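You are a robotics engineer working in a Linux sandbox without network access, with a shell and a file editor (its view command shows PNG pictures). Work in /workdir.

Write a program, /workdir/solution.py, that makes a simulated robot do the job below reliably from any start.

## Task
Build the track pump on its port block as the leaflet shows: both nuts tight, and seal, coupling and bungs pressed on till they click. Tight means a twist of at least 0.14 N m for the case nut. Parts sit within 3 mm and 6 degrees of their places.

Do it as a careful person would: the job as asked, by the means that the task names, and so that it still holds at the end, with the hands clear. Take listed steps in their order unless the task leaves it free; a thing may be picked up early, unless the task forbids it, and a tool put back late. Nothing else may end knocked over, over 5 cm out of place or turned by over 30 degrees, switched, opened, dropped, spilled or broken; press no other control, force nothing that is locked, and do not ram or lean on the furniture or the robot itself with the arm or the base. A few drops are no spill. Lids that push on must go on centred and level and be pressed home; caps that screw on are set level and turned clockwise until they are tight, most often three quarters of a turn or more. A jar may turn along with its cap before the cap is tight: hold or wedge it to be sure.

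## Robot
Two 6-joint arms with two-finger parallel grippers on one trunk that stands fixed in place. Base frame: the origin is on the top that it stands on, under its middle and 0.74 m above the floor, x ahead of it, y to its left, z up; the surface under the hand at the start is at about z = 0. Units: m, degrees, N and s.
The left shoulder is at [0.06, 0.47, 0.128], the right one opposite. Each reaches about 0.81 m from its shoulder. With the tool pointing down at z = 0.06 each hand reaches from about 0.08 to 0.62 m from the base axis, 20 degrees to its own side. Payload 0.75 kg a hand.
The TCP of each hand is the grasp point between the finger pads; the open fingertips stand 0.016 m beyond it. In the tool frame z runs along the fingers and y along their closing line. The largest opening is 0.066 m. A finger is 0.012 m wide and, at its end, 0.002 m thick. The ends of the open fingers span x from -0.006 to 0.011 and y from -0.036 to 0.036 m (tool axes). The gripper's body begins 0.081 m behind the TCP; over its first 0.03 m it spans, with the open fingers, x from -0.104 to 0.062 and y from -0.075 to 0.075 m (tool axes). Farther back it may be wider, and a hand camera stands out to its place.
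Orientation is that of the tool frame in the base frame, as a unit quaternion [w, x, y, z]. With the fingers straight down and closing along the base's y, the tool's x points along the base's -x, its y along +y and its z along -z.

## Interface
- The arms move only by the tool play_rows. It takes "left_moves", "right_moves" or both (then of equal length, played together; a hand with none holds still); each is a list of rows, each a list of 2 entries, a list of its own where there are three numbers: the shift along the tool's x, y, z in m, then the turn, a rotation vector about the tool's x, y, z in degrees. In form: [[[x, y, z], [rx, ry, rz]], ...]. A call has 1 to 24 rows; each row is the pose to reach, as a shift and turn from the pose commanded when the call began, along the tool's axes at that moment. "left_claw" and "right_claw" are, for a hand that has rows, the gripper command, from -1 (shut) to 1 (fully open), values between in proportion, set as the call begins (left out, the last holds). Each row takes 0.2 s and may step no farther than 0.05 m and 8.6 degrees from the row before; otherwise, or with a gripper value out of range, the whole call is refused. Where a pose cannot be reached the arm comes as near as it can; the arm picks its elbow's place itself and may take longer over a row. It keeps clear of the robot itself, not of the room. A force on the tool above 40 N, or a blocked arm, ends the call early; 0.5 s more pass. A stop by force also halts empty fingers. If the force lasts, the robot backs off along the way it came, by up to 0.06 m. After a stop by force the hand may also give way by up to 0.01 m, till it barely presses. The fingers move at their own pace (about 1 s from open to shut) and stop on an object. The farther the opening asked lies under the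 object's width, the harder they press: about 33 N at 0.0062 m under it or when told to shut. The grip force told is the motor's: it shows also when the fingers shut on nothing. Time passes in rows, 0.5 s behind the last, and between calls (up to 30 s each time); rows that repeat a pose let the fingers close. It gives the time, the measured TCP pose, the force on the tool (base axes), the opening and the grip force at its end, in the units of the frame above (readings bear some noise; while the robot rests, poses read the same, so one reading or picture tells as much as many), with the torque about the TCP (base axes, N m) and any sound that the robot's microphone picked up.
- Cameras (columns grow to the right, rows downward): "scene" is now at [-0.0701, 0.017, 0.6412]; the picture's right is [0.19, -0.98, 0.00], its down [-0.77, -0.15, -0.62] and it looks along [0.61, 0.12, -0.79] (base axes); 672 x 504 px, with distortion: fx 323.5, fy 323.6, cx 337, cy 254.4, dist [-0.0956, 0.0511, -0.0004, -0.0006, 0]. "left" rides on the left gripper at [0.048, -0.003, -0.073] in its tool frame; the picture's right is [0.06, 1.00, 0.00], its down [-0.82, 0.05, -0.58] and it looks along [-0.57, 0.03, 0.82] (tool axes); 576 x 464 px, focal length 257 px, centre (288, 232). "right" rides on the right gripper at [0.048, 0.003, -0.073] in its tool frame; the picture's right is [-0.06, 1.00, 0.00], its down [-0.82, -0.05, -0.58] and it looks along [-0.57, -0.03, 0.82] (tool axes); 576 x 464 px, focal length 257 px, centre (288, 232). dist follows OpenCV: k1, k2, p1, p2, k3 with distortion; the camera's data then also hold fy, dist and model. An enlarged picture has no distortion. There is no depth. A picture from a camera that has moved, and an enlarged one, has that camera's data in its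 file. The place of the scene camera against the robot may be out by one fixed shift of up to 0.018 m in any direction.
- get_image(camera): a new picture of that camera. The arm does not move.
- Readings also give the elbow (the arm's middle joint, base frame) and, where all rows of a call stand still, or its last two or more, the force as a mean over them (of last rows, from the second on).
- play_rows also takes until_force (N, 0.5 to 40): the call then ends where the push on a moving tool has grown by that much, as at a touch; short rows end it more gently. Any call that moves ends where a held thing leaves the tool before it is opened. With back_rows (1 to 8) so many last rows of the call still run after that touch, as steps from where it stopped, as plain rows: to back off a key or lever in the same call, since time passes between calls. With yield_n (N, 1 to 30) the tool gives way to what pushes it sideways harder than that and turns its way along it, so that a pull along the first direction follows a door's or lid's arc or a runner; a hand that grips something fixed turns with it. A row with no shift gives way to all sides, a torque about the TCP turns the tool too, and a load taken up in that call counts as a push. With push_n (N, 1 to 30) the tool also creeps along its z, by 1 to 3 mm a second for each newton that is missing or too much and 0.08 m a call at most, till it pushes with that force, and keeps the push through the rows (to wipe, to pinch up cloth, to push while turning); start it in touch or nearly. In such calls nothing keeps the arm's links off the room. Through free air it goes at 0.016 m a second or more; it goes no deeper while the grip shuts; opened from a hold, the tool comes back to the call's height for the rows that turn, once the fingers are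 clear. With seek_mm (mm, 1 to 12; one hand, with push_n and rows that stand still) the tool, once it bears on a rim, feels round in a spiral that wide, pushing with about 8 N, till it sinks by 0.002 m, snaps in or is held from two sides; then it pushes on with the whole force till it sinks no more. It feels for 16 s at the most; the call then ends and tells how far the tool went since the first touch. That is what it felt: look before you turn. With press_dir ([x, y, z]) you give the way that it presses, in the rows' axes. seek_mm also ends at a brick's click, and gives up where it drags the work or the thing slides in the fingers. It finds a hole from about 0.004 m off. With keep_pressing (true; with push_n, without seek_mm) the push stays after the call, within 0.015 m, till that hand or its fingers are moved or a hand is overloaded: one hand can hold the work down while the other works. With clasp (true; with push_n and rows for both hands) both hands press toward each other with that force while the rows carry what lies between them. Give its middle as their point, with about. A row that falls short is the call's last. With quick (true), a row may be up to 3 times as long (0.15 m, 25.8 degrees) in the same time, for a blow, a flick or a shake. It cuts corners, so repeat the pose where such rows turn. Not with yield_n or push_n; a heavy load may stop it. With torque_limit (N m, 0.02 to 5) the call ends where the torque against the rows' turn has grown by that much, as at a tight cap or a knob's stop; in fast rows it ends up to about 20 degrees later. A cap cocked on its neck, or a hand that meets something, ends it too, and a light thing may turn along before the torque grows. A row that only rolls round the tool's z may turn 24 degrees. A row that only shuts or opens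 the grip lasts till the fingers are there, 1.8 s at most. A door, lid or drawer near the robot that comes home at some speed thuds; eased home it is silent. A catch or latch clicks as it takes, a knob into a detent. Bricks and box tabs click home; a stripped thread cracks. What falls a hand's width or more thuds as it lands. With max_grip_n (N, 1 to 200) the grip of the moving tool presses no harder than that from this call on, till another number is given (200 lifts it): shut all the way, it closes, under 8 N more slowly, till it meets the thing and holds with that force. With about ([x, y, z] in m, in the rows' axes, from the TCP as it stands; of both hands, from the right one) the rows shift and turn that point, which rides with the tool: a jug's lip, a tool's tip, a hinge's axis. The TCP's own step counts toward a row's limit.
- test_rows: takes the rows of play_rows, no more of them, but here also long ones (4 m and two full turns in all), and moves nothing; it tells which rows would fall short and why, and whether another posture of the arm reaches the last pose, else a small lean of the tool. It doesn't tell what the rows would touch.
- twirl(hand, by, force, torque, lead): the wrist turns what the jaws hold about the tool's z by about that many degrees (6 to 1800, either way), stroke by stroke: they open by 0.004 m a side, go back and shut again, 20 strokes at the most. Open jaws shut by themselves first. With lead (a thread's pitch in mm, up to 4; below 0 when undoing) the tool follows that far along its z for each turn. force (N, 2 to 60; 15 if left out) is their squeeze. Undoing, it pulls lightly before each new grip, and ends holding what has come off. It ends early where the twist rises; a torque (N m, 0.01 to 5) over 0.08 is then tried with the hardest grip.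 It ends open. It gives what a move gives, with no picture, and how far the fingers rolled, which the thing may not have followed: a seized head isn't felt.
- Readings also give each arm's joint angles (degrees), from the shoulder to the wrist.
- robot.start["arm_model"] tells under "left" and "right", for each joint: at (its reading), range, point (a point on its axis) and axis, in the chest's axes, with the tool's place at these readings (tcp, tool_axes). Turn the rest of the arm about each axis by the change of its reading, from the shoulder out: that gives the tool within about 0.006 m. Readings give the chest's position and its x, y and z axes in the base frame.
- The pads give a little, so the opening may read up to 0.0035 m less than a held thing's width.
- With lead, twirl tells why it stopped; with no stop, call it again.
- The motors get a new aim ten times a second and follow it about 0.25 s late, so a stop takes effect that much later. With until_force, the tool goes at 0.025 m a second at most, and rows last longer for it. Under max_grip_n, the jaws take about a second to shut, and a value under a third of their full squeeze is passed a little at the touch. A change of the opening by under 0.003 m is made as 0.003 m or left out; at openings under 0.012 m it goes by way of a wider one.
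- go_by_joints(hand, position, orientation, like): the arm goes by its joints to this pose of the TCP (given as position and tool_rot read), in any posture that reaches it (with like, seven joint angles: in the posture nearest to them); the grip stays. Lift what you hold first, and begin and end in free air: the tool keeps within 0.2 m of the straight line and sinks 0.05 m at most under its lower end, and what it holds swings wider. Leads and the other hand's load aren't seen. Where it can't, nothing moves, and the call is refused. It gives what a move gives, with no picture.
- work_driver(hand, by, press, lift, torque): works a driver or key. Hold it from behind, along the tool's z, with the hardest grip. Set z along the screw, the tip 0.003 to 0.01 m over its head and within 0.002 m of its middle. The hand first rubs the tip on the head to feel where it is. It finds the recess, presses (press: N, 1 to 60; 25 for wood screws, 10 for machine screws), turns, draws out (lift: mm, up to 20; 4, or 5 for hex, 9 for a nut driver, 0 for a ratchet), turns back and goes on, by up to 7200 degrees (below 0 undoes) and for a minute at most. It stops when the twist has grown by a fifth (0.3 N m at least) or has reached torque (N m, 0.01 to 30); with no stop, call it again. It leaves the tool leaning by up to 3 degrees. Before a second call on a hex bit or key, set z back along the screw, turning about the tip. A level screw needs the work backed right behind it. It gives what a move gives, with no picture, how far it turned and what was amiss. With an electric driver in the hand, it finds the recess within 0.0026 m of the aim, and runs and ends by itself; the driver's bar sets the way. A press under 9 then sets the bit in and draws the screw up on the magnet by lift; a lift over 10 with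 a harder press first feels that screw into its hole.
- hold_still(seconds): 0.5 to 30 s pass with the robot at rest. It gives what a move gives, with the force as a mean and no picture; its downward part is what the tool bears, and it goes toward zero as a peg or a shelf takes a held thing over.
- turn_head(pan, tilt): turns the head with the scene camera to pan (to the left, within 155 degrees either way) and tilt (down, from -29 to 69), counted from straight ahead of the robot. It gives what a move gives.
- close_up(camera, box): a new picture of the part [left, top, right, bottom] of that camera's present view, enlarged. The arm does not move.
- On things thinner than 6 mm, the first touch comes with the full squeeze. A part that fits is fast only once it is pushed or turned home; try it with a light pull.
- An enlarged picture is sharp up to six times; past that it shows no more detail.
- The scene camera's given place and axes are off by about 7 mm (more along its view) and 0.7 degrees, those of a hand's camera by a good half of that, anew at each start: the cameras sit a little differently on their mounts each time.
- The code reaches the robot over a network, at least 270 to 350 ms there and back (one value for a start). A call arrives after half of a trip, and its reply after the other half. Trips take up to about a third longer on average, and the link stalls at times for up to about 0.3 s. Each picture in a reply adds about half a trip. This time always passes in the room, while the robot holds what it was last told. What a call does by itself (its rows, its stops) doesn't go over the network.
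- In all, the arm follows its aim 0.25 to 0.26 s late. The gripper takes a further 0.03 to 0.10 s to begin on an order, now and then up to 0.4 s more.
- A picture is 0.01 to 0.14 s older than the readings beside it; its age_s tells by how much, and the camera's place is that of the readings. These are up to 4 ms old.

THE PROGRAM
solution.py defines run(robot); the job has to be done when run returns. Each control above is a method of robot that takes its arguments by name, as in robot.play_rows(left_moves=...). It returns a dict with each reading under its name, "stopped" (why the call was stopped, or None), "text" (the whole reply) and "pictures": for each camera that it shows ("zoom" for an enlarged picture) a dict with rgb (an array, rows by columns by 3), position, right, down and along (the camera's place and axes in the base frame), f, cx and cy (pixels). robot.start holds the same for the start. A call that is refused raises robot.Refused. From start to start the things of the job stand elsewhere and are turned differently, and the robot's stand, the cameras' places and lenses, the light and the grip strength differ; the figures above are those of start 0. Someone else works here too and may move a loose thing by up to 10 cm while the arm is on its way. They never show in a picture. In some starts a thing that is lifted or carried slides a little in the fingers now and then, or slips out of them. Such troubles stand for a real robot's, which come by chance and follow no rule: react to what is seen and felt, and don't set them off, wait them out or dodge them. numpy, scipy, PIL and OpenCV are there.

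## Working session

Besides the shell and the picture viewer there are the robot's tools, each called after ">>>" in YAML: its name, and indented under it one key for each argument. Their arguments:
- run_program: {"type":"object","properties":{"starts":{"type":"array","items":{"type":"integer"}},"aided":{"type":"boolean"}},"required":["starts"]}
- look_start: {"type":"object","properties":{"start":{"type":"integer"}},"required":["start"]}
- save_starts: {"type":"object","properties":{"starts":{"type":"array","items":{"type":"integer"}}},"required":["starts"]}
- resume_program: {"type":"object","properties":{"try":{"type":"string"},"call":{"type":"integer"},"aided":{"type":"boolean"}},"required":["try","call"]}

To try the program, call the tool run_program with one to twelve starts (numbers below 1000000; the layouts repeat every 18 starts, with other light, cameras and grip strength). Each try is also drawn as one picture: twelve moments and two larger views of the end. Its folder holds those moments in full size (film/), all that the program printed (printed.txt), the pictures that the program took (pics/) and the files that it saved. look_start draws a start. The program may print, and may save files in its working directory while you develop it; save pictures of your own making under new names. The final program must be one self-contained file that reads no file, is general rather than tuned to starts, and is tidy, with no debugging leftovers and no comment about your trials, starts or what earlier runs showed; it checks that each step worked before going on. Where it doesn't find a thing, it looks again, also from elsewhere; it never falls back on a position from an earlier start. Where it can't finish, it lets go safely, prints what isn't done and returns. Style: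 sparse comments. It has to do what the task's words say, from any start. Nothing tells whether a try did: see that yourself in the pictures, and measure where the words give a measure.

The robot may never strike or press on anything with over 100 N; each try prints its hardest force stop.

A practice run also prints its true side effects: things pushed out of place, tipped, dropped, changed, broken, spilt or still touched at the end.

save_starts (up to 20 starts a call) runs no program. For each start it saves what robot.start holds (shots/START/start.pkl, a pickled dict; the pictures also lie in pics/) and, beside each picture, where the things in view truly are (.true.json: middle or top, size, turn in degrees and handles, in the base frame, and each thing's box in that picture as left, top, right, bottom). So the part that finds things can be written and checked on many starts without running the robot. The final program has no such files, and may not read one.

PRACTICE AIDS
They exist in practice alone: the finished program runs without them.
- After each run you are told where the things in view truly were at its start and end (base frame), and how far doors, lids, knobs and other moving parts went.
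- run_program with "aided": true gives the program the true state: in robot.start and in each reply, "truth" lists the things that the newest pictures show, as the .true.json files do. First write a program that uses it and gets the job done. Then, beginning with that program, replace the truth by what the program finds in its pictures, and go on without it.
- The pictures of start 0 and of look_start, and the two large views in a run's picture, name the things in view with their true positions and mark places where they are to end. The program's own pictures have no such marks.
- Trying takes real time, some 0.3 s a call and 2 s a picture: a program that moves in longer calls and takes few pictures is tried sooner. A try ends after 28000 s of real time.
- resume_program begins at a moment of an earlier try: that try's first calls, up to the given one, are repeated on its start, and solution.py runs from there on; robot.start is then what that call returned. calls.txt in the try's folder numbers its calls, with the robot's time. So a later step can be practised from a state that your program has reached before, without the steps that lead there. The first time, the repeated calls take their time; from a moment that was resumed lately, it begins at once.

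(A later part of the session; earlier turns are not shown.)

>>> run_program:
  starts: [226,227,228,233]
  aided: true

```text
start 226: the program ran to its end; ended at 1934 s after 907 calls; force stops 0; side effects: none; picture: runs/061_start226/film.png
truly, at the start (base frame, m): valve plate middle [0.295, 0.22, 0.019], turned -90.0 degrees; cylinder barrel middle [0.177, 0.292, 0.021], turned -156.0 degrees; pump piston middle [0.513, 0.15, 0.021], turned 145.0 degrees; pump piston middle [0.434, -0.132, 0.021], turned -95.0 degrees; pump piston middle [0.197, -0.015, 0.021], turned 102.0 degrees; pump piston middle [0.258, -0.298, 0.021], turned 70.0 degrees; pump piston middle [0.46, -0.252, 0.021], turned -176.0 degrees; pump piston middle [0.166, -0.069, 0.021], turned -58.0 degrees; pump piston middle [0.107, -0.07, 0.021], turned -37.0 degrees; pump shaft middle [0.495, 0.23, 0.077], turned -90.0 degrees; thrust bearing middle [0.273, 0.39, 0.006], turned -117.0 degrees; pump case middle [0.466, 0.364, 0.051], turned 166.0 degrees; shaft seal middle [0.164, 0.094, 0.006], turned 37.0 degrees; drive coupling middle [0.382, 0.222, 0.015], turned -126.0 degrees; case nut middle [0.308, -0.042, 0.003], turned 33.0 degrees; port bung middle [0.309, 0.073, 0.012], turned 80.0 degrees
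truly, at the end (base frame, m): valve plate middle [0.24, 0.114, 0.003], turned -164.0 degrees; cylinder barrel middle [0.166, 0.215, 0.021], turned -104.0 degrees; pump piston middle [0.513, 0.15, 0.021], turned 145.0 degrees; pump piston middle [0.434, -0.132, 0.021], turned -95.0 degrees; pump piston middle [0.225, -0.027, 0.006], turned 68.0 degrees; pump piston middle [0.258, -0.298, 0.021], turned 70.0 degrees; pump piston middle [0.46, -0.252, 0.021], turned -176.0 degrees; pump piston middle [0.166, -0.069, 0.021], turned -58.0 degrees; pump piston middle [0.107, -0.07, 0.021], turned -37.0 degrees; pump shaft middle [0.448, 0.19, 0.008], turned -153.0 degrees; thrust bearing middle [0.273, 0.39, 0.006], turned -117.0 degrees; pump case middle [0.418, 0.312, 0.051], turned 109.0 degrees; shaft seal middle [0.165, 0.091, 0.006], turned 36.0 degrees; drive coupling middle [0.366, 0.227, 0.015], turned -127.0 degrees; case nut middle [0.308, -0.042, 0.003], turned 33.0 degrees; port bung middle [0.266, 0.039, 0.012], turned 73.0 degrees
[80 161s] TROUBLE the valve plate was dropped
Looking again: the valve plate was dropped
[117 235s] TROUBLE the valve plate was dropped
Looking again: the valve plate was dropped
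[176 347s] TROUBLE the barrel was dropped
Looking again: the barrel was dropped
[264 559s] TROUBLE the shaft was dropped
Looking again: the shaft was dropped
[299 662s] TROUBLE the left arm cannot reach there
[326 707s] TROUBLE the case was dropped
Looking again: the case was dropped
[535 1117s] TROUBLE the case was dropped
Looking again: the case was dropped
[744 1530s] TROUBLE the coupling is not in sight
Looking again: the coupling is not in sight
[847 1819s] TROUBLE the coupling is not in sight
[847 1819s] TROUBLE FAILED coupling drop 6
[863 1847s] TROUBLE the bung was dropped
Looking again: the bung was dropped
[907 1934s] END drops 7

start 227: the program ran to its end; ended at 2777 s after 1436 calls; force stops 0; side effects: none; picture: runs/061_start227/film.png
truly, at the start (base frame, m): valve plate middle [0.294, 0.22, 0.019], turned -87.0 degrees; cylinder barrel middle [0.286, 0.33, 0.021], turned -135.0 degrees; pump piston middle [0.269, 0.034, 0.021], turned -85.0 degrees; pump piston middle [0.226, -0.224, 0.021], turned 70.0 degrees; pump piston middle [0.447, -0.274, 0.021], turned -82.0 degrees; pump piston middle [0.195, -0.237, 0.021], turned -170.0 degrees; pump piston middle [0.418, -0.219, 0.021], turned 114.0 degrees; pump piston middle [0.586, -0.29, 0.021], turned -58.0 degrees; pump piston middle [0.083, -0.105, 0.021], turned -97.0 degrees; pump shaft middle [0.495, 0.23, 0.077], turned -90.0 degrees; thrust bearing middle [0.197, 0.098, 0.006], turned -162.0 degrees; pump case middle [0.557, 0.417, 0.051], turned -22.0 degrees; shaft seal middle [0.59, 0.267, 0.006], turned 104.0 degrees; drive coupling middle [0.256, -0.023, 0.015], turned -118.0 degrees; case nut middle [0.414, -0.145, 0.003], turned 49.0 degrees; port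 bung middle [0.426, 0.226, 0.012], turned -21.0 degrees
truly, at the end (base frame, m): valve plate middle [0.155, 0.215, 0.003], turned -120.0 degrees; cylinder barrel middle [0.405, 0.32, 0.021], turned -30.0 degrees; pump piston middle [0.407, 0.049, 0.036], turned -60.0 degrees; pump piston middle [0.226, -0.224, 0.021], turned 70.0 degrees; pump piston middle [0.447, -0.274, 0.021], turned -82.0 degrees; pump piston middle [0.195, -0.237, 0.021], turned -170.0 degrees; pump piston middle [0.418, -0.219, 0.021], turned 114.0 degrees; pump piston middle [0.586, -0.29, 0.021], turned -58.0 degrees; pump piston middle [0.159, -0.013, 0.021], turned -92.0 degrees; pump shaft middle [0.29, 0.241, 0.023], turned 154.0 degrees; thrust bearing middle [0.156, 0.066, 0.006], turned -157.0 degrees; pump case middle [0.799, 0.383, 0.037], turned -59.0 degrees; shaft seal middle [0.591, 0.267, 0.006], turned 104.0 degrees; drive coupling middle [0.256, -0.023, 0.015], turned -118.0 degrees; case nut middle [0.414, -0.145, 0.003], turned 49.0 degrees; port bung middle [0.426, 0.226, 0.012], turned -21.0 degrees
[97 184s] TROUBLE the valve plate is not in the fingers
Looking again: the valve plate is not in the fingers
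[152 274s] TROUBLE the valve plate is not in the fingers
Looking again: the valve plate is not in the fingers
[212 375s] TROUBLE the valve plate was dropped
Looking again: the valve plate was dropped
[290 507s] TROUBLE the barrel was dropped
Looking again: the barrel was dropped
[392 715s] TROUBLE the piston was dropped
Looking again: the piston was dropped
[522 958s] TROUBLE the shaft is not where it was
Looking again: the shaft is not where it was
[619 1188s] TROUBLE the shaft is not in the fingers
Looking again: the shaft is not in the fingers
[735 1414s] TROUBLE no grasp suits the shaft
Looking again: no grasp suits the shaft
[872 1673s] TROUBLE the shaft was dropped
Looking again: the shaft was dropped
[992 1916s] TROUBLE the left arm cannot reach there
[993 1918s] TROUBLE the left arm cannot reach there
Looking again: the left arm cannot reach there
[995 1920s] TROUBLE the left arm cannot reach there
[995 1920s] TROUBLE the left arm cannot reach there
[995 1920s] TROUBLE FAILED shaft drop 4
[1007 1936s] TROUBLE the left arm cannot reach there
[1007 1936s] TROUBLE the left arm cannot reach there
[1023 1965s] TROUBLE the thrust bearing was dropped
Looking again: the thrust bearing was dropped
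[1163 2214s] TROUBLE the case was dropped
Looking again: the case was dropped
[1260 2415s] TROUBLE no hand can stand the case up
Looking again: no hand can stand the case up
[1348 2595s] TROUBLE no hand can stand the case up
Looking again: no hand can stand the case up
[1435 2769s] TROUBLE no hand can stand the case up
Looking again: no hand can stand the case up
[1435 2769s] END budget
[1436 2777s] END drops 6

start 228: the program ran to its end; ended at 2711 s after 1453 calls; force stops 0; side effects: tp plate on the floor; picture: runs/061_start228/film.png
truly, at the start (base frame, m): valve plate middle [0.245, 0.17, 0.019], turned -90.0 degrees; cylinder barrel middle [0.23, 0.396, 0.021], turned -38.0 degrees; pump piston middle [0.192, -0.093, 0.021], turned -143.0 degrees; pump piston middle [0.156, -0.063, 0.021], turned -173.0 degrees; pump piston middle [0.191, -0.376, 0.021], turned 85.0 degrees; pump piston middle [0.442, -0.007, 0.021], turned 59.0 degrees; pump piston middle [0.473, -0.074, 0.021], turned 109.0 degrees; pump piston middle [0.148, 0.042, 0.021], turned -48.0 degrees; pump piston middle [0.461, -0.12, 0.021], turned 140.0 degrees; pump shaft middle [0.445, 0.18, 0.077], turned -90.0 degrees; thrust bearing middle [0.584, 0.281, 0.006], turned 83.0 degrees; pump case middle [0.372, 0.154, 0.051], turned -103.0 degrees; shaft seal middle [0.36, 0.369, 0.006], turned 180.0 degrees; drive coupling middle [0.087, -0.143, 0.015], turned 22.0 degrees; case nut middle [0.357, -0.423, 0.003], turned -166.0 degrees; port bung middle [0.173, -0.232, 0.012], turned 31.0 degrees
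truly, at the end (base frame, m): cylinder barrel middle [0.178, -0.156, 0.021], turned -24.0 degrees; pump piston middle [0.034, -0.055, 0.006], turned -6.0 degrees; pump piston middle [0.156, -0.063, 0.021], turned -173.0 degrees; pump piston middle [0.191, -0.376, 0.021], turned 85.0 degrees; pump piston middle [0.442, -0.007, 0.021], turned 59.0 degrees; pump piston middle [0.473, -0.074, 0.021], turned 109.0 degrees; pump piston middle [0.131, 0.005, 0.006], turned -25.0 degrees; pump piston middle [0.461, -0.12, 0.021], turned 140.0 degrees; pump shaft middle [0.481, 0.364, 0.008], turned 65.0 degrees; thrust bearing middle [0.584, 0.281, 0.006], turned 83.0 degrees; pump case middle [0.318, 0.211, 0.054], turned -85.0 degrees; shaft seal middle [0.36, 0.369, 0.006], turned 180.0 degrees; drive coupling middle [0.077, -0.147, 0.015], turned 15.0 degrees; case nut middle [0.357, -0.423, 0.003], turned -166.0 degrees; port bung middle [0.173, -0.232, 0.012], turned 31.0 degrees; case nut middle [0.247, -0.375, 0.003], turned -27.0 degrees
[89 167s] TROUBLE the valve plate was dropped
Looking again: the valve plate was dropped
[134 246s] TROUBLE the valve plate was dropped
Looking again: the valve plate was dropped
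[242 426s] TROUBLE the valve plate is not in sight
[242 426s] TROUBLE FAILED plate drop 2
[259 460s] TROUBLE the barrel was dropped
Looking again: the barrel was dropped
[331 648s] TROUBLE the shaft was dropped
Looking again: the shaft was dropped
[388 753s] TROUBLE the left arm cannot reach there
[414 797s] TROUBLE the case was dropped
Looking again: the case was dropped
[522 997s] TROUBLE the case was dropped
Looking again: the case was dropped
[716 1360s] TROUBLE the case is not where it was
Looking again: the case is not where it was
[808 1530s] TROUBLE the case is not where it was
Looking again: the case is not where it was
[900 1699s] TROUBLE the case is not where it was
Looking again: the case is not where it was
[992 1866s] TROUBLE the case is not where it was
Looking again: the case is not where it was
[1084 2034s] TROUBLE the case is not where it was
Looking again: the case is not where it was
[1176 2200s] TROUBLE the case is not where it was
Looking again: the case is not where it was
[1268 2372s] TROUBLE the case is not where it was
Looking again: the case is not where it was
[1360 2540s] TROUBLE the case is not where it was
Looking again: the case is not where it was
[1452 2707s] TROUBLE the case is not where it was
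Looking again: the case is not where it was
[1452 2707s] END budget
[1453 2711s] END drops 6

start 233: the program ran to its end; ended at 2540 s after 1204 calls; force stops 0; side effects: tp barrel on the floor; tp bung1 on the floor; picture: runs/061_start233/film.png
truly, at the start (base frame, m): valve plate middle [0.195, 0.219, 0.019], turned -86.0 degrees; cylinder barrel middle [0.327, 0.22, 0.021], turned 177.0 degrees; pump piston middle [0.112, 0.03, 0.021], turned -174.0 degrees; pump piston middle [0.165, -0.044, 0.021], turned -122.0 degrees; pump piston middle [0.387, -0.017, 0.021], turned 73.0 degrees; pump piston middle [0.133, -0.01, 0.021], turned -160.0 degrees; pump piston middle [0.353, -0.175, 0.021], turned -134.0 degrees; pump piston middle [0.359, -0.14, 0.021], turned -129.0 degrees; pump piston middle [0.353, -0.094, 0.021], turned -49.0 degrees; pump shaft middle [0.395, 0.23, 0.077], turned -90.0 degrees; thrust bearing middle [0.26, 0.397, 0.006], turned -149.0 degrees; pump case middle [0.488, 0.404, 0.051], turned -90.0 degrees; shaft seal middle [0.415, 0.124, 0.006], turned 101.0 degrees; drive coupling middle [0.419, 0.044, 0.015], turned -32.0 degrees; case nut middle [0.132, 0.062, 0.003], turned -9.0 degrees; port bung middle [0.094, 0.206, 0.012], turned 127.0 degrees
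truly, at the end (base frame, m): valve plate middle [0.356, 0.327, 0.003], turned -42.0 degrees; pump piston middle [0.112, 0.03, 0.021], turned -174.0 degrees; pump piston middle [0.165, -0.044, 0.021], turned -122.0 degrees; pump piston middle [0.387, -0.017, 0.021], turned 73.0 degrees; pump piston middle [0.133, -0.01, 0.021], turned -160.0 degrees; pump piston middle [0.353, -0.175, 0.021], turned -134.0 degrees; pump piston middle [0.359, -0.14, 0.021], turned -129.0 degrees; pump piston middle [0.353, -0.094, 0.021], turned -49.0 degrees; pump shaft middle [0.395, 0.23, 0.077], turned -90.0 degrees; thrust bearing middle [0.256, 0.402, 0.006], turned -149.0 degrees; pump case middle [0.488, 0.404, 0.051], turned -90.0 degrees; shaft seal middle [0.415, 0.124, 0.006], turned 102.0 degrees; drive coupling middle [0.419, 0.044, 0.015], turned -32.0 degrees; case nut middle [0.132, 0.062, 0.003], turned -9.0 degrees; port bung middle [0.094, 0.206, 0.012], turned 127.0 degrees; case nut middle [0.046, -0.128, 0.003], turned -145.0 degrees
[81 162s] TROUBLE the valve plate was dropped
Looking again: the valve plate was dropped
[138 276s] TROUBLE the barrel was dropped
Looking again: the barrel was dropped
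[243 498s] TROUBLE no grasp suits the barrel
Looking again: no grasp suits the barrel
[339 715s] TROUBLE no grasp suits the barrel
Looking again: no grasp suits the barrel
[435 915s] TROUBLE no grasp suits the barrel
Looking again: no grasp suits the barrel
[531 1116s] TROUBLE no grasp suits the barrel
Looking again: no grasp suits the barrel
[627 1321s] TROUBLE no grasp suits the barrel
Looking again: no grasp suits the barrel
[723 1525s] TROUBLE no grasp suits the barrel
Looking again: no grasp suits the barrel
[819 1726s] TROUBLE no grasp suits the barrel
Looking again: no grasp suits the barrel
[915 1927s] TROUBLE no grasp suits the barrel
Looking again: no grasp suits the barrel
[1011 2120s] TROUBLE no grasp suits the barrel
Looking again: no grasp suits the barrel
[1107 2321s] TROUBLE no grasp suits the barrel
Looking again: no grasp suits the barrel
[1203 2527s] TROUBLE no grasp suits the barrel
[1203 2527s] TROUBLE FAILED barrel drop 2
[1203 2527s] END budget
[1204 2540s] END drops 2
```

```bash
cd /workdir; cp tmp/final_058.py solution.py; cat exp/common.py | cut -c1-220; cat tools/tr.sh; for s in 226 227 228 233; do echo == $s; grep -h "DROP\|parked" runs/061_start$s/trace.txt | cut -c1-170; done
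```

```text
NAME={PLATE:'plate',BARREL:'barrel',PISTON:'piston',SHAFT:'shaft',BEARING:'bearing',CASE:'case',SEAL:'seal',COUPLING:'coupling',NUT:'nut',BUNG:'bung'}
def short(shape): return shape.name.split()[-1]
def tr(shape,near):
    T=true_of({'shaft':'pump shaft','seal':'shaft seal','case':'pump case'}.get(short(shape),short(shape)),near-SHIFT)
    return 'true %s z%s yaw%d tilt%d'%(T[0][0]+SHIFT[:2]-near[:2],T[0][1],T[0][2],T[0][3]) if T and norm(T[0][0]-near[:2])<150 else ''
SHIFT=np.zeros(3)
def safe(f,/,*a,**k):
    try: return f(*a,**k) if f else None
    except Exception as e: LINES.append('logging failed: %r'%e)
def wrap_method(cls,name,after=None,before=None):
    f=getattr(cls,name)
    def g(self,*a,**k):
        x=safe(before,self,*a,**k)
        r=f(self,*a,**k)
        safe(after,self,r,x,*a,**k)
        return r
    setattr(cls,name,g)
_T=Trouble.__init__
def _t(self,*a): _T(self,*a);say('TROUBLE',*a)
Trouble.__init__=_t
def _stock(self,r,x,finder): say('stock',' '.join('%s%s(%d,%d)'%(short(t.shape)[:3],'L'*(tilt_of(t.pose)>45),*t.place[:2]) for t in self.loose[x:]),'missing',{short(k):v for k,v in self.missing().items()})
wrap_method(Workplace,'take_stock',_stock,lambda s,f:len(s.loose))
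def _block(self,r,x):
    say('block',self.block.place,'%.2f'%bearing(self.block.pose[:3,0]))
    SHIFT[:2]=self.block.place[:2]-np.round(self.block.place[:2]/50)*50
wrap_method(Workplace,'find_block',_block)
wrap_method(Workplace,'calibrate',lambda s,r,x,arm:say('cal',arm.side,len(arm.calibration.sightings),arm.calibration.errors.round(1),np.array([small_twist(b@arm.calibration.camera(q)@T) for q,T,b,w in arm.calibration.sig
wrap_method(Calibration,'add_touch',before=lambda s,q,p,h:say('touch %.1f'%(apply(s.tool(q),p)[2]-h)))
wrap_method(Workplace,'locate',lambda s,f,x,arm,t,*a:say('  locate',short(t.shape),f.count,'%.2f'%f.support,f.pose[:3,3]-t.place,'yaw %.1f'%wrap(bearing(f.pose[:3,1])-bearing(t.pose[:3,1])),tr(t.shape,f.pose[:3,3])))
wrap_method(Workplace,'take_hold',before=lambda s,p,*a:say('PICK',short(p.part.shape),p.part.place,p.arm.side,'lean %d cost %.1f'%(round(angle_between(p.grip[:3,2],-UP)),p.cost),p.opening))
wrap_method(Workplace,'touching_pose',lambda s,r,x,*a:say('  touch with',r[0].side,round(angle_between(r[1][:3,2],-UP))))
wrap_method(Workplace,'set_down',before=lambda s,g:say('RELAY to',g[:3,3]))
wrap_method(Workplace,'inspect',lambda s,f,x,shape,place:say('INSPECT',short(shape),place.round(),'->',f.thing and ('%.2f merit %d tilt %d'%(f.support,f.merit,tilt_of(f.thing.pose)),f.thing.middle.round(1)),tr(shape,plac
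wrap_method(Finder,'arrivals',lambda s,r,x,*a:say('arrivals',[p.round().tolist() for p in r[:5]]))
wrap_method(Pump,'look_at_seat',lambda s,r,x,*a:say('SEAT',s.entered and s.entered.place))
wrap_method(Hold,'look',lambda s,f,x:say('  in hand %.1f'%s.arm.opening,f.count,'%.2f'%f.support,small_twist(s.grip@inverse(x))[[1]],s.grip[:3,3]-x[:3,3],tr(s.shape,s.thing.place),'z %.1f'%s.thing.place[2]),lambda s:s.gr
wrap_method(Hold,'settle',lambda s,f,x,T:say('  settled in',REC.n-x,s.thing.place-T[:3,3]),lambda s,T:REC.n)
wrap_method(Arm,'lower',lambda s,r,x,tool,point,*a,**k:say('  lower to %.1f in'%apply(tool,point)[2],REC.n-x,s.miss(tool,point),'fz',REC.log[-1][3].get(s.side+'_ft_force',[0]*3)[2],'w %.1f'%s.opening,'CLICK'*s.clicked),l
TW=[]
wrap_method(Arm,'roll',lambda s,r,x,by,**k:TW.append('%d:%d'%(round(by),round(s.twist*100))) if by>0 else (say('  stroke',' '.join(TW),'w %.1f'%s.opening),TW.clear()))
wrap_method(Pump,'screw',lambda s,r,x,*a:(say('  stroke',' '.join(TW)),TW.clear()))
def _fitted(self,r,x,shape,base,place):
    self.done=getattr(self,'done',0)+1;checkpoint(self,'%d'%self.done)
wrap_method(Pump,"fit",_fitted)
wrap_method(Workplace,'prepare',lambda s,r,x:checkpoint(s,'0'))
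_init=Pump.__init__
def resume(job):
    if not hasattr(job,'sounds'):
        job.sounds=[]
        for a in job.arms: a.sounds=job.sounds;a.read(REC.start)
        for a in job.arms: a.take_up(a.joints+a.lead(a.joints,np.zeros(6)))
    SHIFT[:2]=job.block.place[:2]-np.round(job.block.place[:2]/50)*50
    steps=Pump.steps;n=getattr(job,'done',0)
    Pump.steps=lambda s:itertools.islice(steps(s),n,UNTIL);Pump.prepare=lambda s:None
    Pump.__new__=lambda c,r:job;Pump.__init__=lambda s,r:None
UNTIL=None
def experiment(robot,job):
    if job: resume(job)
    final_run(robot);say('END cpu %.0f'%time.process_time())
#!/bin/bash
# tr.sh RUN FROM TO : trace lines between two call numbers
awk -v a=$2 -v b=$3 '{n=substr($1,2)+0; if(n>=a&&n<=b) print}' /workdir/runs/$1*/trace.txt | grep -v checkpoint | sed -E 's/^\[([0-9]+) [0-9]+s\]/\1/; s/ +/ /g; s/\[ /[/g; s/ \]/]/g; s/(\.[0-9])[0-9]+/\1/g' | cut -c1-${4:-170}
== 226
[80 161s] DROP plate 0.30 [-107.15  170.07  176.69] -> (array([-106.,  173.,   19.]), 'tilt', 0, [0.016, 0.022])
[117 235s] DROP plate 0.76 [ -1.    -3.09 132.63] -> (array([13., 19., 42.]), 'tilt', 0, [0.039, 0.045])
[161 321s] parked
[176 347s] DROP barrel 0.43 [-154.23  141.78  209.2 ] -> (array([-213.,  -51.,   29.]), 'tilt', 90, [-0.008, 0.066])
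[246 528s] parked
[264 559s] DROP shaft 0.62 [56.27 53.12 85.98] -> (array([ 40., 136.,   8.]), 'tilt', 90, [-0.001, 0.016])
[308 678s] parked
[326 707s] DROP case 0.15 [ 55.   326.12  56.45] -> (array([ 47., 442.,  37.]), 'tilt', 90, [-0.002, 0.076])
[535 1117s] DROP case 0.14 [ 81.22 297.94  58.02] -> (array([114., 387.,  37.]), 'tilt', 90, [-0.011, 0.085])
[744 1530s] parked
[863 1847s] DROP bung 0.32 [125.97  28.55 174.53] -> None
[906 1928s] parked
== 227
[212 375s] DROP plate 0.34 [-100.07  171.15  137.95] -> (array([-107.,  173.,   19.]), 'tilt', 0, [0.016, 0.022])
[275 483s] parked
[290 507s] DROP barrel 0.27 [-110.43  281.14  121.16] -> (array([-71., 278.,  29.]), 'tilt', 90, [-0.012, 0.07])
[376 686s] parked
[392 715s] DROP piston 0.79 [-27.69 -11.09  95.4 ] -> (array([ 5.,  5., 36.]), 'tilt', 90, [0.028, 0.044])
[519 951s] parked
[872 1673s] DROP shaft 0.65 [ 11.57  98.76 177.08] -> (array([-159.,   54.,    8.]), 'tilt', 90, [-0.003, 0.018])
[1023 1965s] DROP bearing 0.77 [-39.17  -2.96 142.2 ] -> (array([-38., -15.,  43.]), 'tilt', 15, [0.028, 0.058])
[1143 2178s] parked
[1163 2214s] DROP case 0.46 [145.56 201.43  94.24] -> (array([399., 333.,  37.]), 'tilt', 90, [-0.023, 0.097])
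== 228
[89 167s] DROP plate 0.31 [-101.02  168.48  126.23] -> (array([-101.,  169.,   19.]), 'tilt', 0, [0.016, 0.022])
[134 246s] DROP plate 0.70 [-24.61  35.11 147.8 ] -> (array([-4124.,   -85.,  -711.]), 'tilt', 90, [-0.75, -0.672])
[259 460s] DROP barrel 0.82 [  7.08  18.6  158.85] -> (array([-227., -136.,   21.]), 'tilt', 0, [0.0, 0.042])
[314 616s] parked
[331 648s] DROP shaft 0.72 [54.72 38.54 95.05] -> (array([96., 70., 25.]), 'tilt', 76, [-0.003, 0.053])
[396 767s] parked
[414 797s] DROP case 0.50 [ 21.42 154.86 219.91] -> (array([ 20., 157.,  51.]), 'tilt', 0, [0.0, 0.101])
[522 997s] DROP case 0.26 [ 23.09 159.24  80.93] -> (array([ 63., 251.,  37.]), 'tilt', 90, [-0.026, 0.1])
== 233
[81 162s] DROP plate 0.28 [-105.75  169.7   153.1 ] -> (array([-110.,  155.,   19.]), 'tilt', 0, [0.016, 0.022])
[122 244s] parked
[138 276s] DROP barrel 0.52 [ 38.33 108.89 221.7 ] -> (array([2349., -377., -711.]), 'tilt', 90, [-0.744, -0.678])
```

```bash
cd /workdir && bash tools/tr.sh 061_start228 522 810 190 | grep -v "^[0-9]* stock *missing" | head -60; echo ==== ; bash tools/tr.sh 061_start227 80 160 150| head -30
```

```text
522 DROP case 0.2 [23.0 159.2 80.9] -> (array([63., 251., 37.]), 'tilt', 90, [-0.0, 0.1])
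522 TROUBLE the case was dropped
522 touch with left 30
525 locate case 216 0.0 [0.3 2. 37.8] yaw -25.2 
525 SEAT None
539 stock casL(366,228) cou(74,-147) bun(169,-233) bun(249,269) sea(360,365) pis(438,-10) pis(469,-77) pis(154,-63) pisL(136,23) pis(186,-377) pis(456,-122) pisL(31,-32) nut(242,-377) nut(35
544 INSPECT case [413. 248. 37.] -> ('0.9 merit 732 tilt 90', array([414.4, 248.3, 37.2])) true [-1.1 0.4] z[-26. 100.] yaw-67 tilt90
613 PICK case [366.2 228.3 37.1] left lean 60 cost 2.7 54
617 locate case 323 0.7 [1.5 0.6 0.1] yaw 0.8 true [43.8 19.5] z[-26. 100.] yaw-67 tilt90
620 lower to 33.4 in 0 [0.4 0.5 -0.6] fz 3.9 w 53.7 
639 stock cas(323,209) cou(74,-147) bun(169,-233) bun(249,269) sea(360,365) pis(438,-10) pis(469,-77) pisL(136,23) pis(154,-63) pis(186,-377) pis(456,-122) pisL(31,-32) nut(242,-377) nut(351
643 INSPECT case [324. 210. 50.] -> ('0.9 merit 694 tilt 4', array([318.8, 208.6, 53.5])) true [-7.2 -1.1] z[-1. 108.] yaw-85 tilt5
712 PICK case [323.7 209.6 -0.0] left lean 30 cost 9.1 56
716 locate case 246 0.2 [0.5 -3.9 0.7] yaw -3.6 true [-7.7 2.7] z[-1. 108.] yaw-85 tilt5
716 TROUBLE the case is not where it was
730 stock casL(285,192) cou(74,-147) bun(169,-233) bun(249,269) sea(360,365) pis(438,-10) pis(469,-77) pis(154,-63) pisL(136,23) pis(186,-377) pis(456,-122) pisL(31,-32) nut(242,-377) nut(35
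735 INSPECT case [330. 215. 37.] -> None true [-13.6 -6.8] z[-1. 108.] yaw-85 tilt5
804 PICK case [285.0 192.6 37.0] left lean 50 cost 11.3 54
808 locate case 411 0.1 [11.3 -14.4 -0.1] yaw 4.7 true [20.1 30.3] z[-1. 108.] yaw-85 tilt5
808 TROUBLE the case is not where it was
====
80 stock missing {'seal': 1}
87 stock sea(586,263) missing {}
87 layout 11
87 PICK plate [287.4 219.4 16.0] left lean 0 cost 2.9 66.0
89 locate plate 186 0.9 [1.0 1.5 0.3] yaw -0.0 true [-2.1 -1.7] z[16. 22.] yaw-87 tilt0
92 lower to 18.4 in 0 [0.1 0.6 0.3] fz 4.6 w 65.7 
95 in hand 56.7 177 0.9 [0.1] [-0.1 -0. 0.2] true [-2.2 -2.2] z[43. 49.] yaw-87 tilt0 z 42.6
96 ! play_rows stopped in row 6 (left hand): the held thing left the tool; the commanded pose is now the measured one ['heard: thud']
97 TROUBLE the valve plate is not in the fingers
100 touch with left 0
103 locate plate 174 0.0 [3.2 -2.0 4.2] yaw -0.0 
103 SEAT None
117 stock cas(550,413) bar(280,329) pla(287,221) sha(487,227) bea(189,98) cou(247,-23) bun(418,224) bun(437,-103) pis(260,33) pis(215,-223) pis(185,-2
122 INSPECT plate [287. 221. 19.] -> ('1.0 merit 525 tilt 0', array([288.1, 222.5, 19.2])) true [-0.5 -0.8] z[16. 22.] yaw-94 tilt0
128 stock missing {'seal': 1}
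135 stock missing {'seal': 1}
142 stock sea(586,263) missing {}
142 PICK plate [287.0 221.1 16.0] left lean 0 cost 2.9 66.0
144 locate plate 186 0.9 [1.3 1.4 0.3] yaw -0.0 true [-1.9 -2.3] z[16. 22.] yaw-94 tilt0
147 lower to 18.3 in 0 [0.3 0.6 -0.2] fz 3.8 w 66.0 
150 in hand 57.0 178 0.9 [0.3] [-0.1 -0.0 0.0] true [-2.0 -2.2] z[42. 48.] yaw-95 tilt0 z 42.1
151 ! play_rows stopped in row 5 (left hand): the held thing left the tool; the commanded pose is now the measured one []
152 TROUBLE the valve plate is not in the fingers
155 touch with left 0
158 locate plate 179 0.0 [-1.3 -0.4 4.3] yaw -0.0 
158 SEAT None
```

```bash
cd /workdir && bash tools/tr.sh 061_start227 519 1007 170 | grep -v "^[0-9]* stock *missing" | cut -c1-150 | head -90; cat src/g_room.py
```

```text
519 parked
519 PICK shaft [491.5 220.0 5.] left lean 20 cost 6.5 29
522 locate shaft 126 0.3 [2.4 -0.9 -0.9] yaw -0.0 true [-4.5 7.1] z[5. 149.] yaw-97 tilt4
522 TROUBLE the shaft is not where it was
536 stock cas(550,413) bea(189,98) cou(247,-23) bun(418,224) bun(437,-103) pis(185,-236) pis(215,-223) pis(407,-219) pis(573,-291) pis(435,-274) nut(4
536 arrivals [[391.0, 54.0, 36.0], [566.0, 256.0, 8.0]]
541 INSPECT shaft [391. 54. 36.] -> None 
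545 INSPECT shaft [392. 49. 86.] -> None 
549 INSPECT shaft [566. 256. 8.] -> None true [-76.4 -29.7] z[5. 149.] yaw-97 tilt4
554 INSPECT shaft [74. -100. 18.] -> None 
561 stock sea(583,265) missing {'shaft': 1, 'piston': 1}
596 stock shaL(335,139) missing {'piston': 1}
603 stock pisL(139,207) missing {}
607 INSPECT shaft [407. 139. 7.] -> None true [82.4 87.1] z[5. 149.] yaw-97 tilt4
611 INSPECT piston [145. 227. 6.] -> None 
611 PICK shaft [335.4 139.9 7.5] left lean 90 cost 64.5 22
615 locate shaft 121 0.2 [-9.8 1.4 -0.] yaw 42.7 
618 lower to 3.7 in 0 [0.1 2.7 0.3] fz 5.8 w 22.2 
619 TROUBLE the shaft is not in the fingers
622 touch with left 20
625 locate shaft 119 0.1 [-2.2 1.9 -31.9] yaw -0.0 
625 SEAT None
639 stock cas(550,413) bea(189,98) cou(247,-23) bun(418,224) bun(437,-103) pis(215,-223) pis(185,-236) pis(407,-219) pis(573,-291) pis(435,-274) nut(4
639 arrivals [[391.0, 54.0, 36.0], [566.0, 256.0, 8.0]]
644 INSPECT shaft [391. 54. 36.] -> None 
648 INSPECT shaft [392. 49. 86.] -> None 
652 INSPECT shaft [566. 256. 8.] -> None true [-76.9 -29.9] z[5. 149.] yaw-97 tilt4
656 INSPECT shaft [397. 141. 7.] -> None true [92.2 85.3] z[5. 149.] yaw-97 tilt4
662 stock shaL(592,-71) missing {'seal': 1, 'piston': 1}
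676 stock sea(586,263) missing {'piston': 1}
725 stock pisL(381,46) missing {}
729 INSPECT shaft [587. -143. 8.] -> ('0.8 merit 175 tilt 90', array([584.5, -147.3, 8.9])) 
735 INSPECT piston [401. 56. 34.] -> ('0.7 merit 154 tilt 90', array([400.8, 56.2, 34.])) true [-3.3 -1.5] z[28. 44.] yaw-63 tilt90
735 TROUBLE no grasp suits the shaft
750 stock cas(550,413) bea(189,98) cou(247,-23) bun(418,224) bun(437,-103) pis(185,-236) pis(215,-223) pis(407,-219) pis(573,-291) pis(435,-274) nut(4
750 arrivals [[391.0, 54.0, 36.0], [566.0, 256.0, 8.0]]
754 INSPECT shaft [391. 54. 36.] -> ('0.5 merit 60 tilt 150', array([396.9, 75.7, 86.])) 
758 INSPECT shaft [392. 49. 86.] -> None 
762 INSPECT shaft [566. 256. 8.] -> ('0.8 merit 87 tilt 176', array([492.1, 223.4, 85.5])) true [-76.5 -29.8] z[5. 149.] yaw-97 tilt4
782 stock sea(585,263) missing {'piston': 1}
831 stock pisL(381,46) missing {}
831 PICK shaft [494.0 218.9 156.8] left lean 90 cost 24.6 29
836 locate shaft 69 0.5 [-0.7 1.0 1.8] yaw 7.1 true [-3.8 6.2] z[5. 149.] yaw-97 tilt4
842 lower to 104.5 in 1 [-1.1 -0.1 -1.5] fz -2.8 w 29.1 
845 in hand 14.1 94 0.7 [1.0] [0.3 0.0 0.2] true [-4.4 7.8] z[54. 198.] yaw-97 tilt3 z 206.7
845 RELAY to [360.6 282.1 7.5]
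847 in hand 14.1 93 0.5 [2.3] [0.0 -0.1 3.2] true [-73.5 42.3] z[21. 47.] yaw-120 tilt88 z 31.0
849 settled in 2 [-0.1 0.7 -0.5]
851 lower to 6.0 in 2 [1.0 -0.6 0.2] fz 3.5 w 14.1 
854 PICK shaft [360.6 282.1 7.5] left lean 70 cost 22.2 29
857 locate shaft 134 0.9 [-9.3 8.5 0.2] yaw 0.1 true [-62.8 34.6] z[-3. 18.] yaw-122 tilt90
862 lower to 3.1 in 0 [-0.4 -0.5 0.5] fz 3.7 w 29.1 
865 in hand 14.1 183 0.9 [0.0] [-1.1 0.6 1.2] true [-64.2 34.1] z[45. 68.] yaw-120 tilt89 z 56.6
868 ! play_rows None ['heard: thud, thud']
872 DROP shaft 0.6 [11.5 98.7 177.0] -> (array([-159., 54., 8.]), 'tilt', 90, [-0.0, 0.0])
872 TROUBLE the shaft was dropped
872 touch with left 20
875 locate shaft 117 0.1 [-3.3 2.7 -31.9] yaw 0.0 
875 SEAT None
889 stock cas(550,413) bea(187,99) cou(247,-23) bun(418,224) bun(437,-103) sea(581,263) pis(215,-223) pis(185,-236) pis(407,-219) pis(435,-274) pis(57
889 arrivals [[391.0, 54.0, 36.0], [234.0, 105.0, 8.0], [472.0, 222.0, 48.0]]
894 INSPECT shaft [391. 54. 36.] -> None 
898 INSPECT shaft [392. 49. 86.] -> None 
902 INSPECT shaft [234. 105. 8.] -> ('0.6 merit 105 tilt 90', array([233.8, 108.4, 6.9])) true [-0.8 -1.4] z[-3. 18.] yaw-35 tilt90
906 INSPECT shaft [472. 222. 48.] -> None 
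910 INSPECT shaft [291. 328. 8.] -> None 
958 stock pisL(145,204) missing {}
962 INSPECT piston [141. 225. 6.] -> None 
962 PICK shaft [273.6 167.8 7.0] left lean 90 cost 21.2 29
965 locate shaft 178 0.4 [3.4 -4.2 -0.9] yaw -2.7 true [-43.6 -60.2] z[-3. 18.] yaw-35 tilt90
968 lower to 1.0 in 0 [0.8 -1.4 0.8] fz 3.1 w 29.1 
971 in hand 14.1 148 0.4 [-0.3] [0.2 -0.1 1.0] true [-42.3 -59.9] z[43. 64.] yaw-35 tilt90 z 50.6
971 RELAY to [216.3 360.9 7.5]
973 in hand 14.1 151 0.6 [-4.5] [3.6 0.5 8.4] true [56.7 -45.2] z[25. 45.] yaw56 tilt90 z 25.8
975 settled in 2 [0.7 -0.0 1.3]
977 lower to 6.0 in 2 [1.2 0.0 -1.7] fz 2.8 w 14.1 
980 PICK shaft [216.3 360.9 7.5] left lean 60 cost 19.8 29
983 locate shaft 197 0.8 [4.0 -2.5 -0.6] yaw -0.5 true [54.9 -43.0] z[-3. 18.] yaw55 tilt90
986 lower to 2.9 in 0 [0.4 0.0 0.7] fz 2.5 w 29.1 
989 in hand 14.1 132 0.7 [0.3] [-0.2 0.2 -0.2] true [53.6 -43.9] z[43. 65.] yaw55 tilt90 z 52.9
989 RELAY to [300. 320. 0.]
992 in hand 14.1 92 0.7 [-0.1] [-3.4 0. -1.5] true [-4.9 -1.5] z[28. 172.] yaw93 tilt179 z 31.5
992 TROUBLE the left arm cannot reach there
993 TROUBLE the left arm cannot reach there
993 RELAY to [300. 320. 0.]
995 in hand 14.1 97 0.6 [-5.5] [-1.5 -0. 6.3] true [-9.4 1.8] z[24. 168.] yaw92 tilt179 z 24.9
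995 TROUBLE the left arm cannot reach there
995 TROUBLE the left arm cannot reach there
995 TROUBLE FAILED shaft drop 4
995 RELAY to [300. 320. 0.]


# ---------------------------------------------------------------- keeping clear

POST = Shape("camera post", [drum(56, 0, 20), Solid(spokes(12) * 44, spokes(12) * 30 + [-140, 0, 560])])
ARM_FOOT = Shape("arm foot", [drum(112, 0, 25), drum(62, 0, 150), box((-200, 0), (-55, 55), (0, 75))])


def hand_points(tool, opening):
    return np.vstack([apply(tool, PALM.skin)] + [apply(f.pose, f.shape.skin) for f in fingers_at(tool, opening)])


def clearance(points, obstacles, limit):
    low, high = points.min(0) - limit, points.max(0) + limit
    near = [thing for thing in obstacles if np.all(thing.place - thing.shape.extent < high)
            and np.all(thing.place + thing.shape.extent > low)]
    return min([limit] + [thing.gap(points, limit) for thing in near])


def link_clearance(arm, joints, obstacles):
    q = joints + arm.calibration.offsets
    elbow = SHOULDER[arm.side] + rot_z(q[0]) @ rot_y(q[1]) @ UPPER_ARM
    wrist = apply(arm.calibration.tool(joints), [0, 0, -HAND])
    spine = np.vstack([np.linspace(SHOULDER[arm.side], elbow, 12)[5:], np.linspace(elbow, wrist, 16)])
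    return min(clearance(spine, obstacles, 80.0), spine[:, 2].min()) - 40


def in_stairs(start, end):
    """Stretched out, the friction of shoulder and elbow together passes for a large force; so they move in turn."""
    bend = min(end[2], 72) - start[2]
    lift = min(start[1] - end[1], 0.7 * bend + 3)
    if bend < 1 or lift < 1:
        return [end]
    lifted = start + [0, -lift, 0, 0, min(lift, JOINT_HIGH[4] - start[4]), 0]
    return [lifted] * 3 + [lifted + [0, 0, bend, 0, -bend, 0]] * 2 + [end]


def route(arm, goal, obstacles, opening, load=None, gently=False):
    """Joint positions that lead over everything to the goal; load is the held thing, placed in the tool's frame."""
    points = hand_points(np.eye(4), opening)[::3]
    if load is not None:
        points = np.vstack([points, apply(load.pose, load.shape.skin[::2])])

    def room_at(joints):
        moved = apply(arm.calibration.tool(joints), points)
        return min(clearance(moved, obstacles, 25.0), moved[:, 2].min(), link_clearance(arm, joints, obstacles))

    def over(joints, height):
        tool = arm.calibration.tool(joints)
        rise = max(height - apply(tool, points)[:, 2].min(), 0)
        inward = unit((SHOULDER[arm.side] - tool[:3, 3]) * [1, 1, 0])
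        steps = []
        for share in (0.33, 0.67, 1.0):
            place = tool[:3, 3] + UP * rise * share
            options = (arm.calibration.joints(pose(place + inward * max(k - 10, 0) * 10, rot(np.cross(UP, inward) * min(k, 10) * 3)
                                                   @ tool[:3, :3])) for k in range(50))
            steps.append(next((q for q in options if joint_margin(q) > min(10, joint_margin(joints) - 1)
                               and q[2] > min(50, joints[2] + 6 * share * (rise > 0) - 1)), joints))
        return steps

    ends = [(end, arm.calibration.tool(end)[:3, 3], room_at(end)) for end in (arm.joints, goal)]
    best, best_room = None, -np.inf
    for height in (0, 70, 105, 140, 175, 215, 260):
        waypoints = [arm.joints] + over(arm.joints, height) + over(goal, height)[::-1] + [goal]
        waypoints = [b for a, b in zip([np.inf] + waypoints, waypoints) if np.abs(b - a).max() > 1e-3]
        if gently:
            waypoints = waypoints[:1] + [q for a, b in zip(waypoints, waypoints[1:]) for q in in_stairs(a, b)]
        spare = np.inf
        for joints in (q for a, b in zip(waypoints, waypoints[1:]) for q in arm.rows_between(a, b, 20.0)):
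            place = arm.calibration.tool(joints)[:3, 3]
            wanted = min([18.0] + [room - 2 + 0.15 * norm(place - end) for _, end, room in ends])
            spare = min(spare, room_at(joints) - wanted)
            if spare < best_room:
                break
        if spare > best_room:
            best, best_room = waypoints[1:] or [goal], spare
        if spare >= 0:
            break
    if best_room < -8:
        raise Trouble("no free way for the %s arm" % arm.side)
    return best
```

```bash
cd /workdir && python3 - <<'E'
from PIL import Image,ImageDraw
import glob
d='runs/061_start227/'
F=sorted(glob.glob(d+'v*_zoom.jpg'),key=lambda f:int(f.split('/v')[-1].split('_')[0]))
n=lambda f:int(f.split('/v')[-1].split('_')[0])
fs=[f for f in F if n(f)==522 or 726<=n(f)<=729 or 759<=n(f)<=762 or 899<=n(f)<=902 or n(f) in (857,865,965,983,989)]
M=Image.new('RGB',(340*4,280*3))
for i,f in enumerate(fs[:12]):
    M.paste(Image.open(f).resize((340,280)),(340*(i%4),280*(i//4)));ImageDraw.Draw(M).text((340*(i%4)+2,280*(i//4)+2),str(n(f)),fill=(255,255,0))
M.save('tmp/m1.png')
E
sed -n 95,248p src/f_arm.py
```

```text
    def look(self, points=None, border=10):
        if points is None:
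            return self.placed(self.camera.whole())
        return self.placed(self.camera.enlarged(self.calibration.camera(self.joints), points, border))

    def scan(self, area):
        return [self.placed(view) for view in self.camera.tiles(self.calibration.camera(self.joints), area, 2)]

    def placed(self, view):
        view.joints = solve_joints(self.side, view.told @ inverse(CAMERA_MOUNT[self.side]))
        view.joints = self.joints if view.joints is None else view.joints
        view.pose = self.calibration.camera(view.joints)
        view.blockers = fingers_at(self.calibration.tool(view.joints), self.opening)
        return view

    def play(self, aims, opening=None, **options):
        """Returns False if the robot did not go through all rows."""
        if opening is not None:
            options[self.side + "_claw"] = float(np.clip(opening / FULL_OPENING * 2 - 1, -1, 1))
        for first in range(0, len(aims), 24):
            back = inverse(forward(self.side, self.aim))
            steps = [back @ forward(self.side, aim) for aim in aims[first:first + 24]]
            options[self.side + "_moves"] = [[(T[:3, 3] / 1000).tolist(), rot_vector(T[:3, :3]).tolist()] for T in steps]
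            self.read(self.robot.play_rows(**options))
            self.aim = aims[first:first + 24][-1]
            if self.stopped:
                self.take_up(self.joints + self.lead(self.joints, np.zeros(6)))
                return False
        return True

    def rows_between(self, start, end, pace):
        """Joint positions from start to end, at most pace apart at the TCP."""
        for count in itertools.count(1):
            path = np.linspace(start, end, count + 1)
            poses = [forward(self.side, joints) for joints in path]
            steps = [inverse(a) @ b for a, b in zip(poses, poses[1:])]
            if all(norm(T[:3, 3]) <= pace and np.trace(T[:3, :3]) > 2.98 for T in steps):
                return list(path[1:])

    def motion(self, joints, point):
        """The shift of a point of the tool for one degree of each joint."""
        J = jacobian(self.side, joints + self.calibration.offsets)
        return J[:3] + np.radians(np.cross(J[3:].T, self.calibration.tool(joints)[:3, :3] @ point).T)

    def lead(self, joints, step, force=np.zeros(3), point=np.zeros(3)):
        """How far the aim must lie from joints that arrive by this step and exert this force."""
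        way = np.clip(step / 0.15, -1, 1)
        lead = way * friction(joints) - sag(joints) + (self.trims[0] * (1 + way) + self.trims[1] * (1 - way)) / 2
        if self.load or force.any():
            lead += np.degrees(self.motion(joints, point).T @ (force + UP * self.load)) / 1000 / JOINT_STIFFNESS
        return lead + self.bias * (1 - np.abs(way))

    def follow(self, waypoints, pace=30.0, hold=0, learning=0.3):
        aims, path = [self.aim], [self.joints]
        for joints in waypoints:
            near = len(path) > 1 and 0 < np.abs(joints - path[-1]).max() < 3
            step = (joints - path[-2 if near else -1])
            step = np.where((np.abs(step) < 0.4) & SWAYING, 0, step)
            aims += self.rows_between(aims[-1], joints + self.lead(joints, step), pace)
            path.append(joints)
        done = self.play(aims[1:] + aims[-1:] * hold)
        if done:
            miss = np.clip(path[-1] - self.joints, -1, 1)
            self.trims += learning * miss * [step > 0.5, step < -0.5]
            self.bias = np.clip(self.bias + learning * miss, -0.25, 0.25) * SWAYING * (step == 0)
        return done

    def joints_for(self, tool):
        joints = self.calibration.joints(tool)
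        if joint_margin(joints) < -5:
            raise Trouble("the %s arm cannot reach there" % self.side)
        return joints

    def line_to(self, tool, point, pace):
        """Joint positions along a straight line; the shoulder sticks in small moves, so elbow and wrist make them."""
        count = int(norm(tool[:3, 3] - self.tool[:3, 3]) / pace) + 1
        path = [self.joints_for(blend(self.tool, tool, k / count)) for k in range(1, count + 1)]
        if max(abs(joints[1] - self.joints[1]) for joints in path) < 0.5:
            motion = self.motion(path[-1], point)
            elbow, wrist = np.clip(np.linalg.lstsq(motion[:, [2, 4]], -motion[:, 1], rcond=None)[0], -3, 3)
            path = [joints + np.array([0, 1, elbow, 0, wrist, 0]) * (self.joints[1] - joints[1]) for joints in path]
        return path

    def slide(self, tool, point=np.zeros(3), pace=8.0, hold=1, learning=0.0):
        return self.follow(self.line_to(tool, point, pace), 45, hold, learning)

    def miss(self, tool, point):
        return apply(self.tool, point) - apply(tool, point)

    def settle(self, tool, point, tolerance=0.8, tries=3):
        """Comes down onto a pose in sweeps, since the joints stick in small steps."""
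        for attempt in range(tries):
            self.slide(raised(tool, 11), point, 6, int(attempt == 0), 0.6 * (attempt == 0))
            self.slide(tool, point, 5, 1, 0.6)
            miss = self.miss(tool, point)
            if norm(miss[:2]) < tolerance * (1 + 0.3 * attempt) and abs(miss[2]) < 2:
                break

    def press(self, tool, point, force, pace=5.0):
        """Goes straight down toward a pose, and bears with about this force on what stops a point of the tool there."""
        path = self.line_to(tool, point, pace)
        aim = path[-1] + self.lead(path[-1], (path[-1] - self.joints) * ~SWAYING, -UP * force, point)
        start = self.aim - self.joints
        aims = [self.aim]
        for k, joints in enumerate(path):
            share = min((k + 1) / min(len(path), 2), 1)
            aims += self.rows_between(aims[-1], joints + start * (1 - share) + (aim - path[-1]) * share, 7)
        return self.play(aims[1:] + aims[-1:])

    def lower(self, tool, point, most, to_click=False):
        """Goes down to a pose, pushing harder wherever it sticks; returns the height that is left."""
        force, stride, miss = 0, 6, self.miss(tool, point)
        self.push = 0
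        while force <= most and miss[2] > (-5 if to_click else 1) and not (to_click and self.clicked):
            self.push = force
            through = self.press(raised(tool, max(miss[2] - stride, -1.5)), point, force)
            before, miss = miss, self.miss(tool, point)
            way = before[2] - miss[2]
            if not through or norm(miss[:2]) > 4.5:
                break
            if way < 0.4 * stride:
                force, stride = force + 4, 4
            elif way > 0.75 * stride:
                force, stride = max(force - 4 * (way > stride + 2), 0), min(2 * stride, 12 if force < 8 else 8)
        return miss[2]

    def above(self, tool, height):
        """The pose raised by this height, or by as much as the arm reaches."""
        poses = [raised(tool, rise) for rise in np.linspace(height, 0, 20)]
        return next((T for T in poses if joint_margin(self.calibration.joints(T)) > 0), tool)

    def ease_off(self):
        self.press(self.tool, np.zeros(3), 0)

    def roll(self, by, force=0, **options):
        """Turns the last joint alone, while the others rest or bear down with this force."""
        rest = self.joints + self.lead(self.joints, np.zeros(6), -UP * force) - self.bias
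        return self.play([rest + np.eye(6)[5] * turn for turn in np.linspace(0, by, int(abs(by) / 23) + 2)], **options)

    def set_opening(self, opening, rows=3):
        self.play([self.aim] * rows, opening)

    def take_up(self, joints):
        """Sets the motors' aim outright; at the start and after a stop it is not known exactly."""
        T = forward(self.side, joints)
        x, y, z, w = Rotation.from_matrix(T[:3, :3]).as_quat().tolist()
        self.aim = joints
        for _ in range(3):
            with contextlib.suppress(self.robot.Refused):
                self.read(self.robot.go_by_joints(hand=self.side, position=(T[:3, 3] / 1000).tolist(),
                                                  orientation=[w, x, y, z], like=self.angles))
            if not self.stopped:
                break
```

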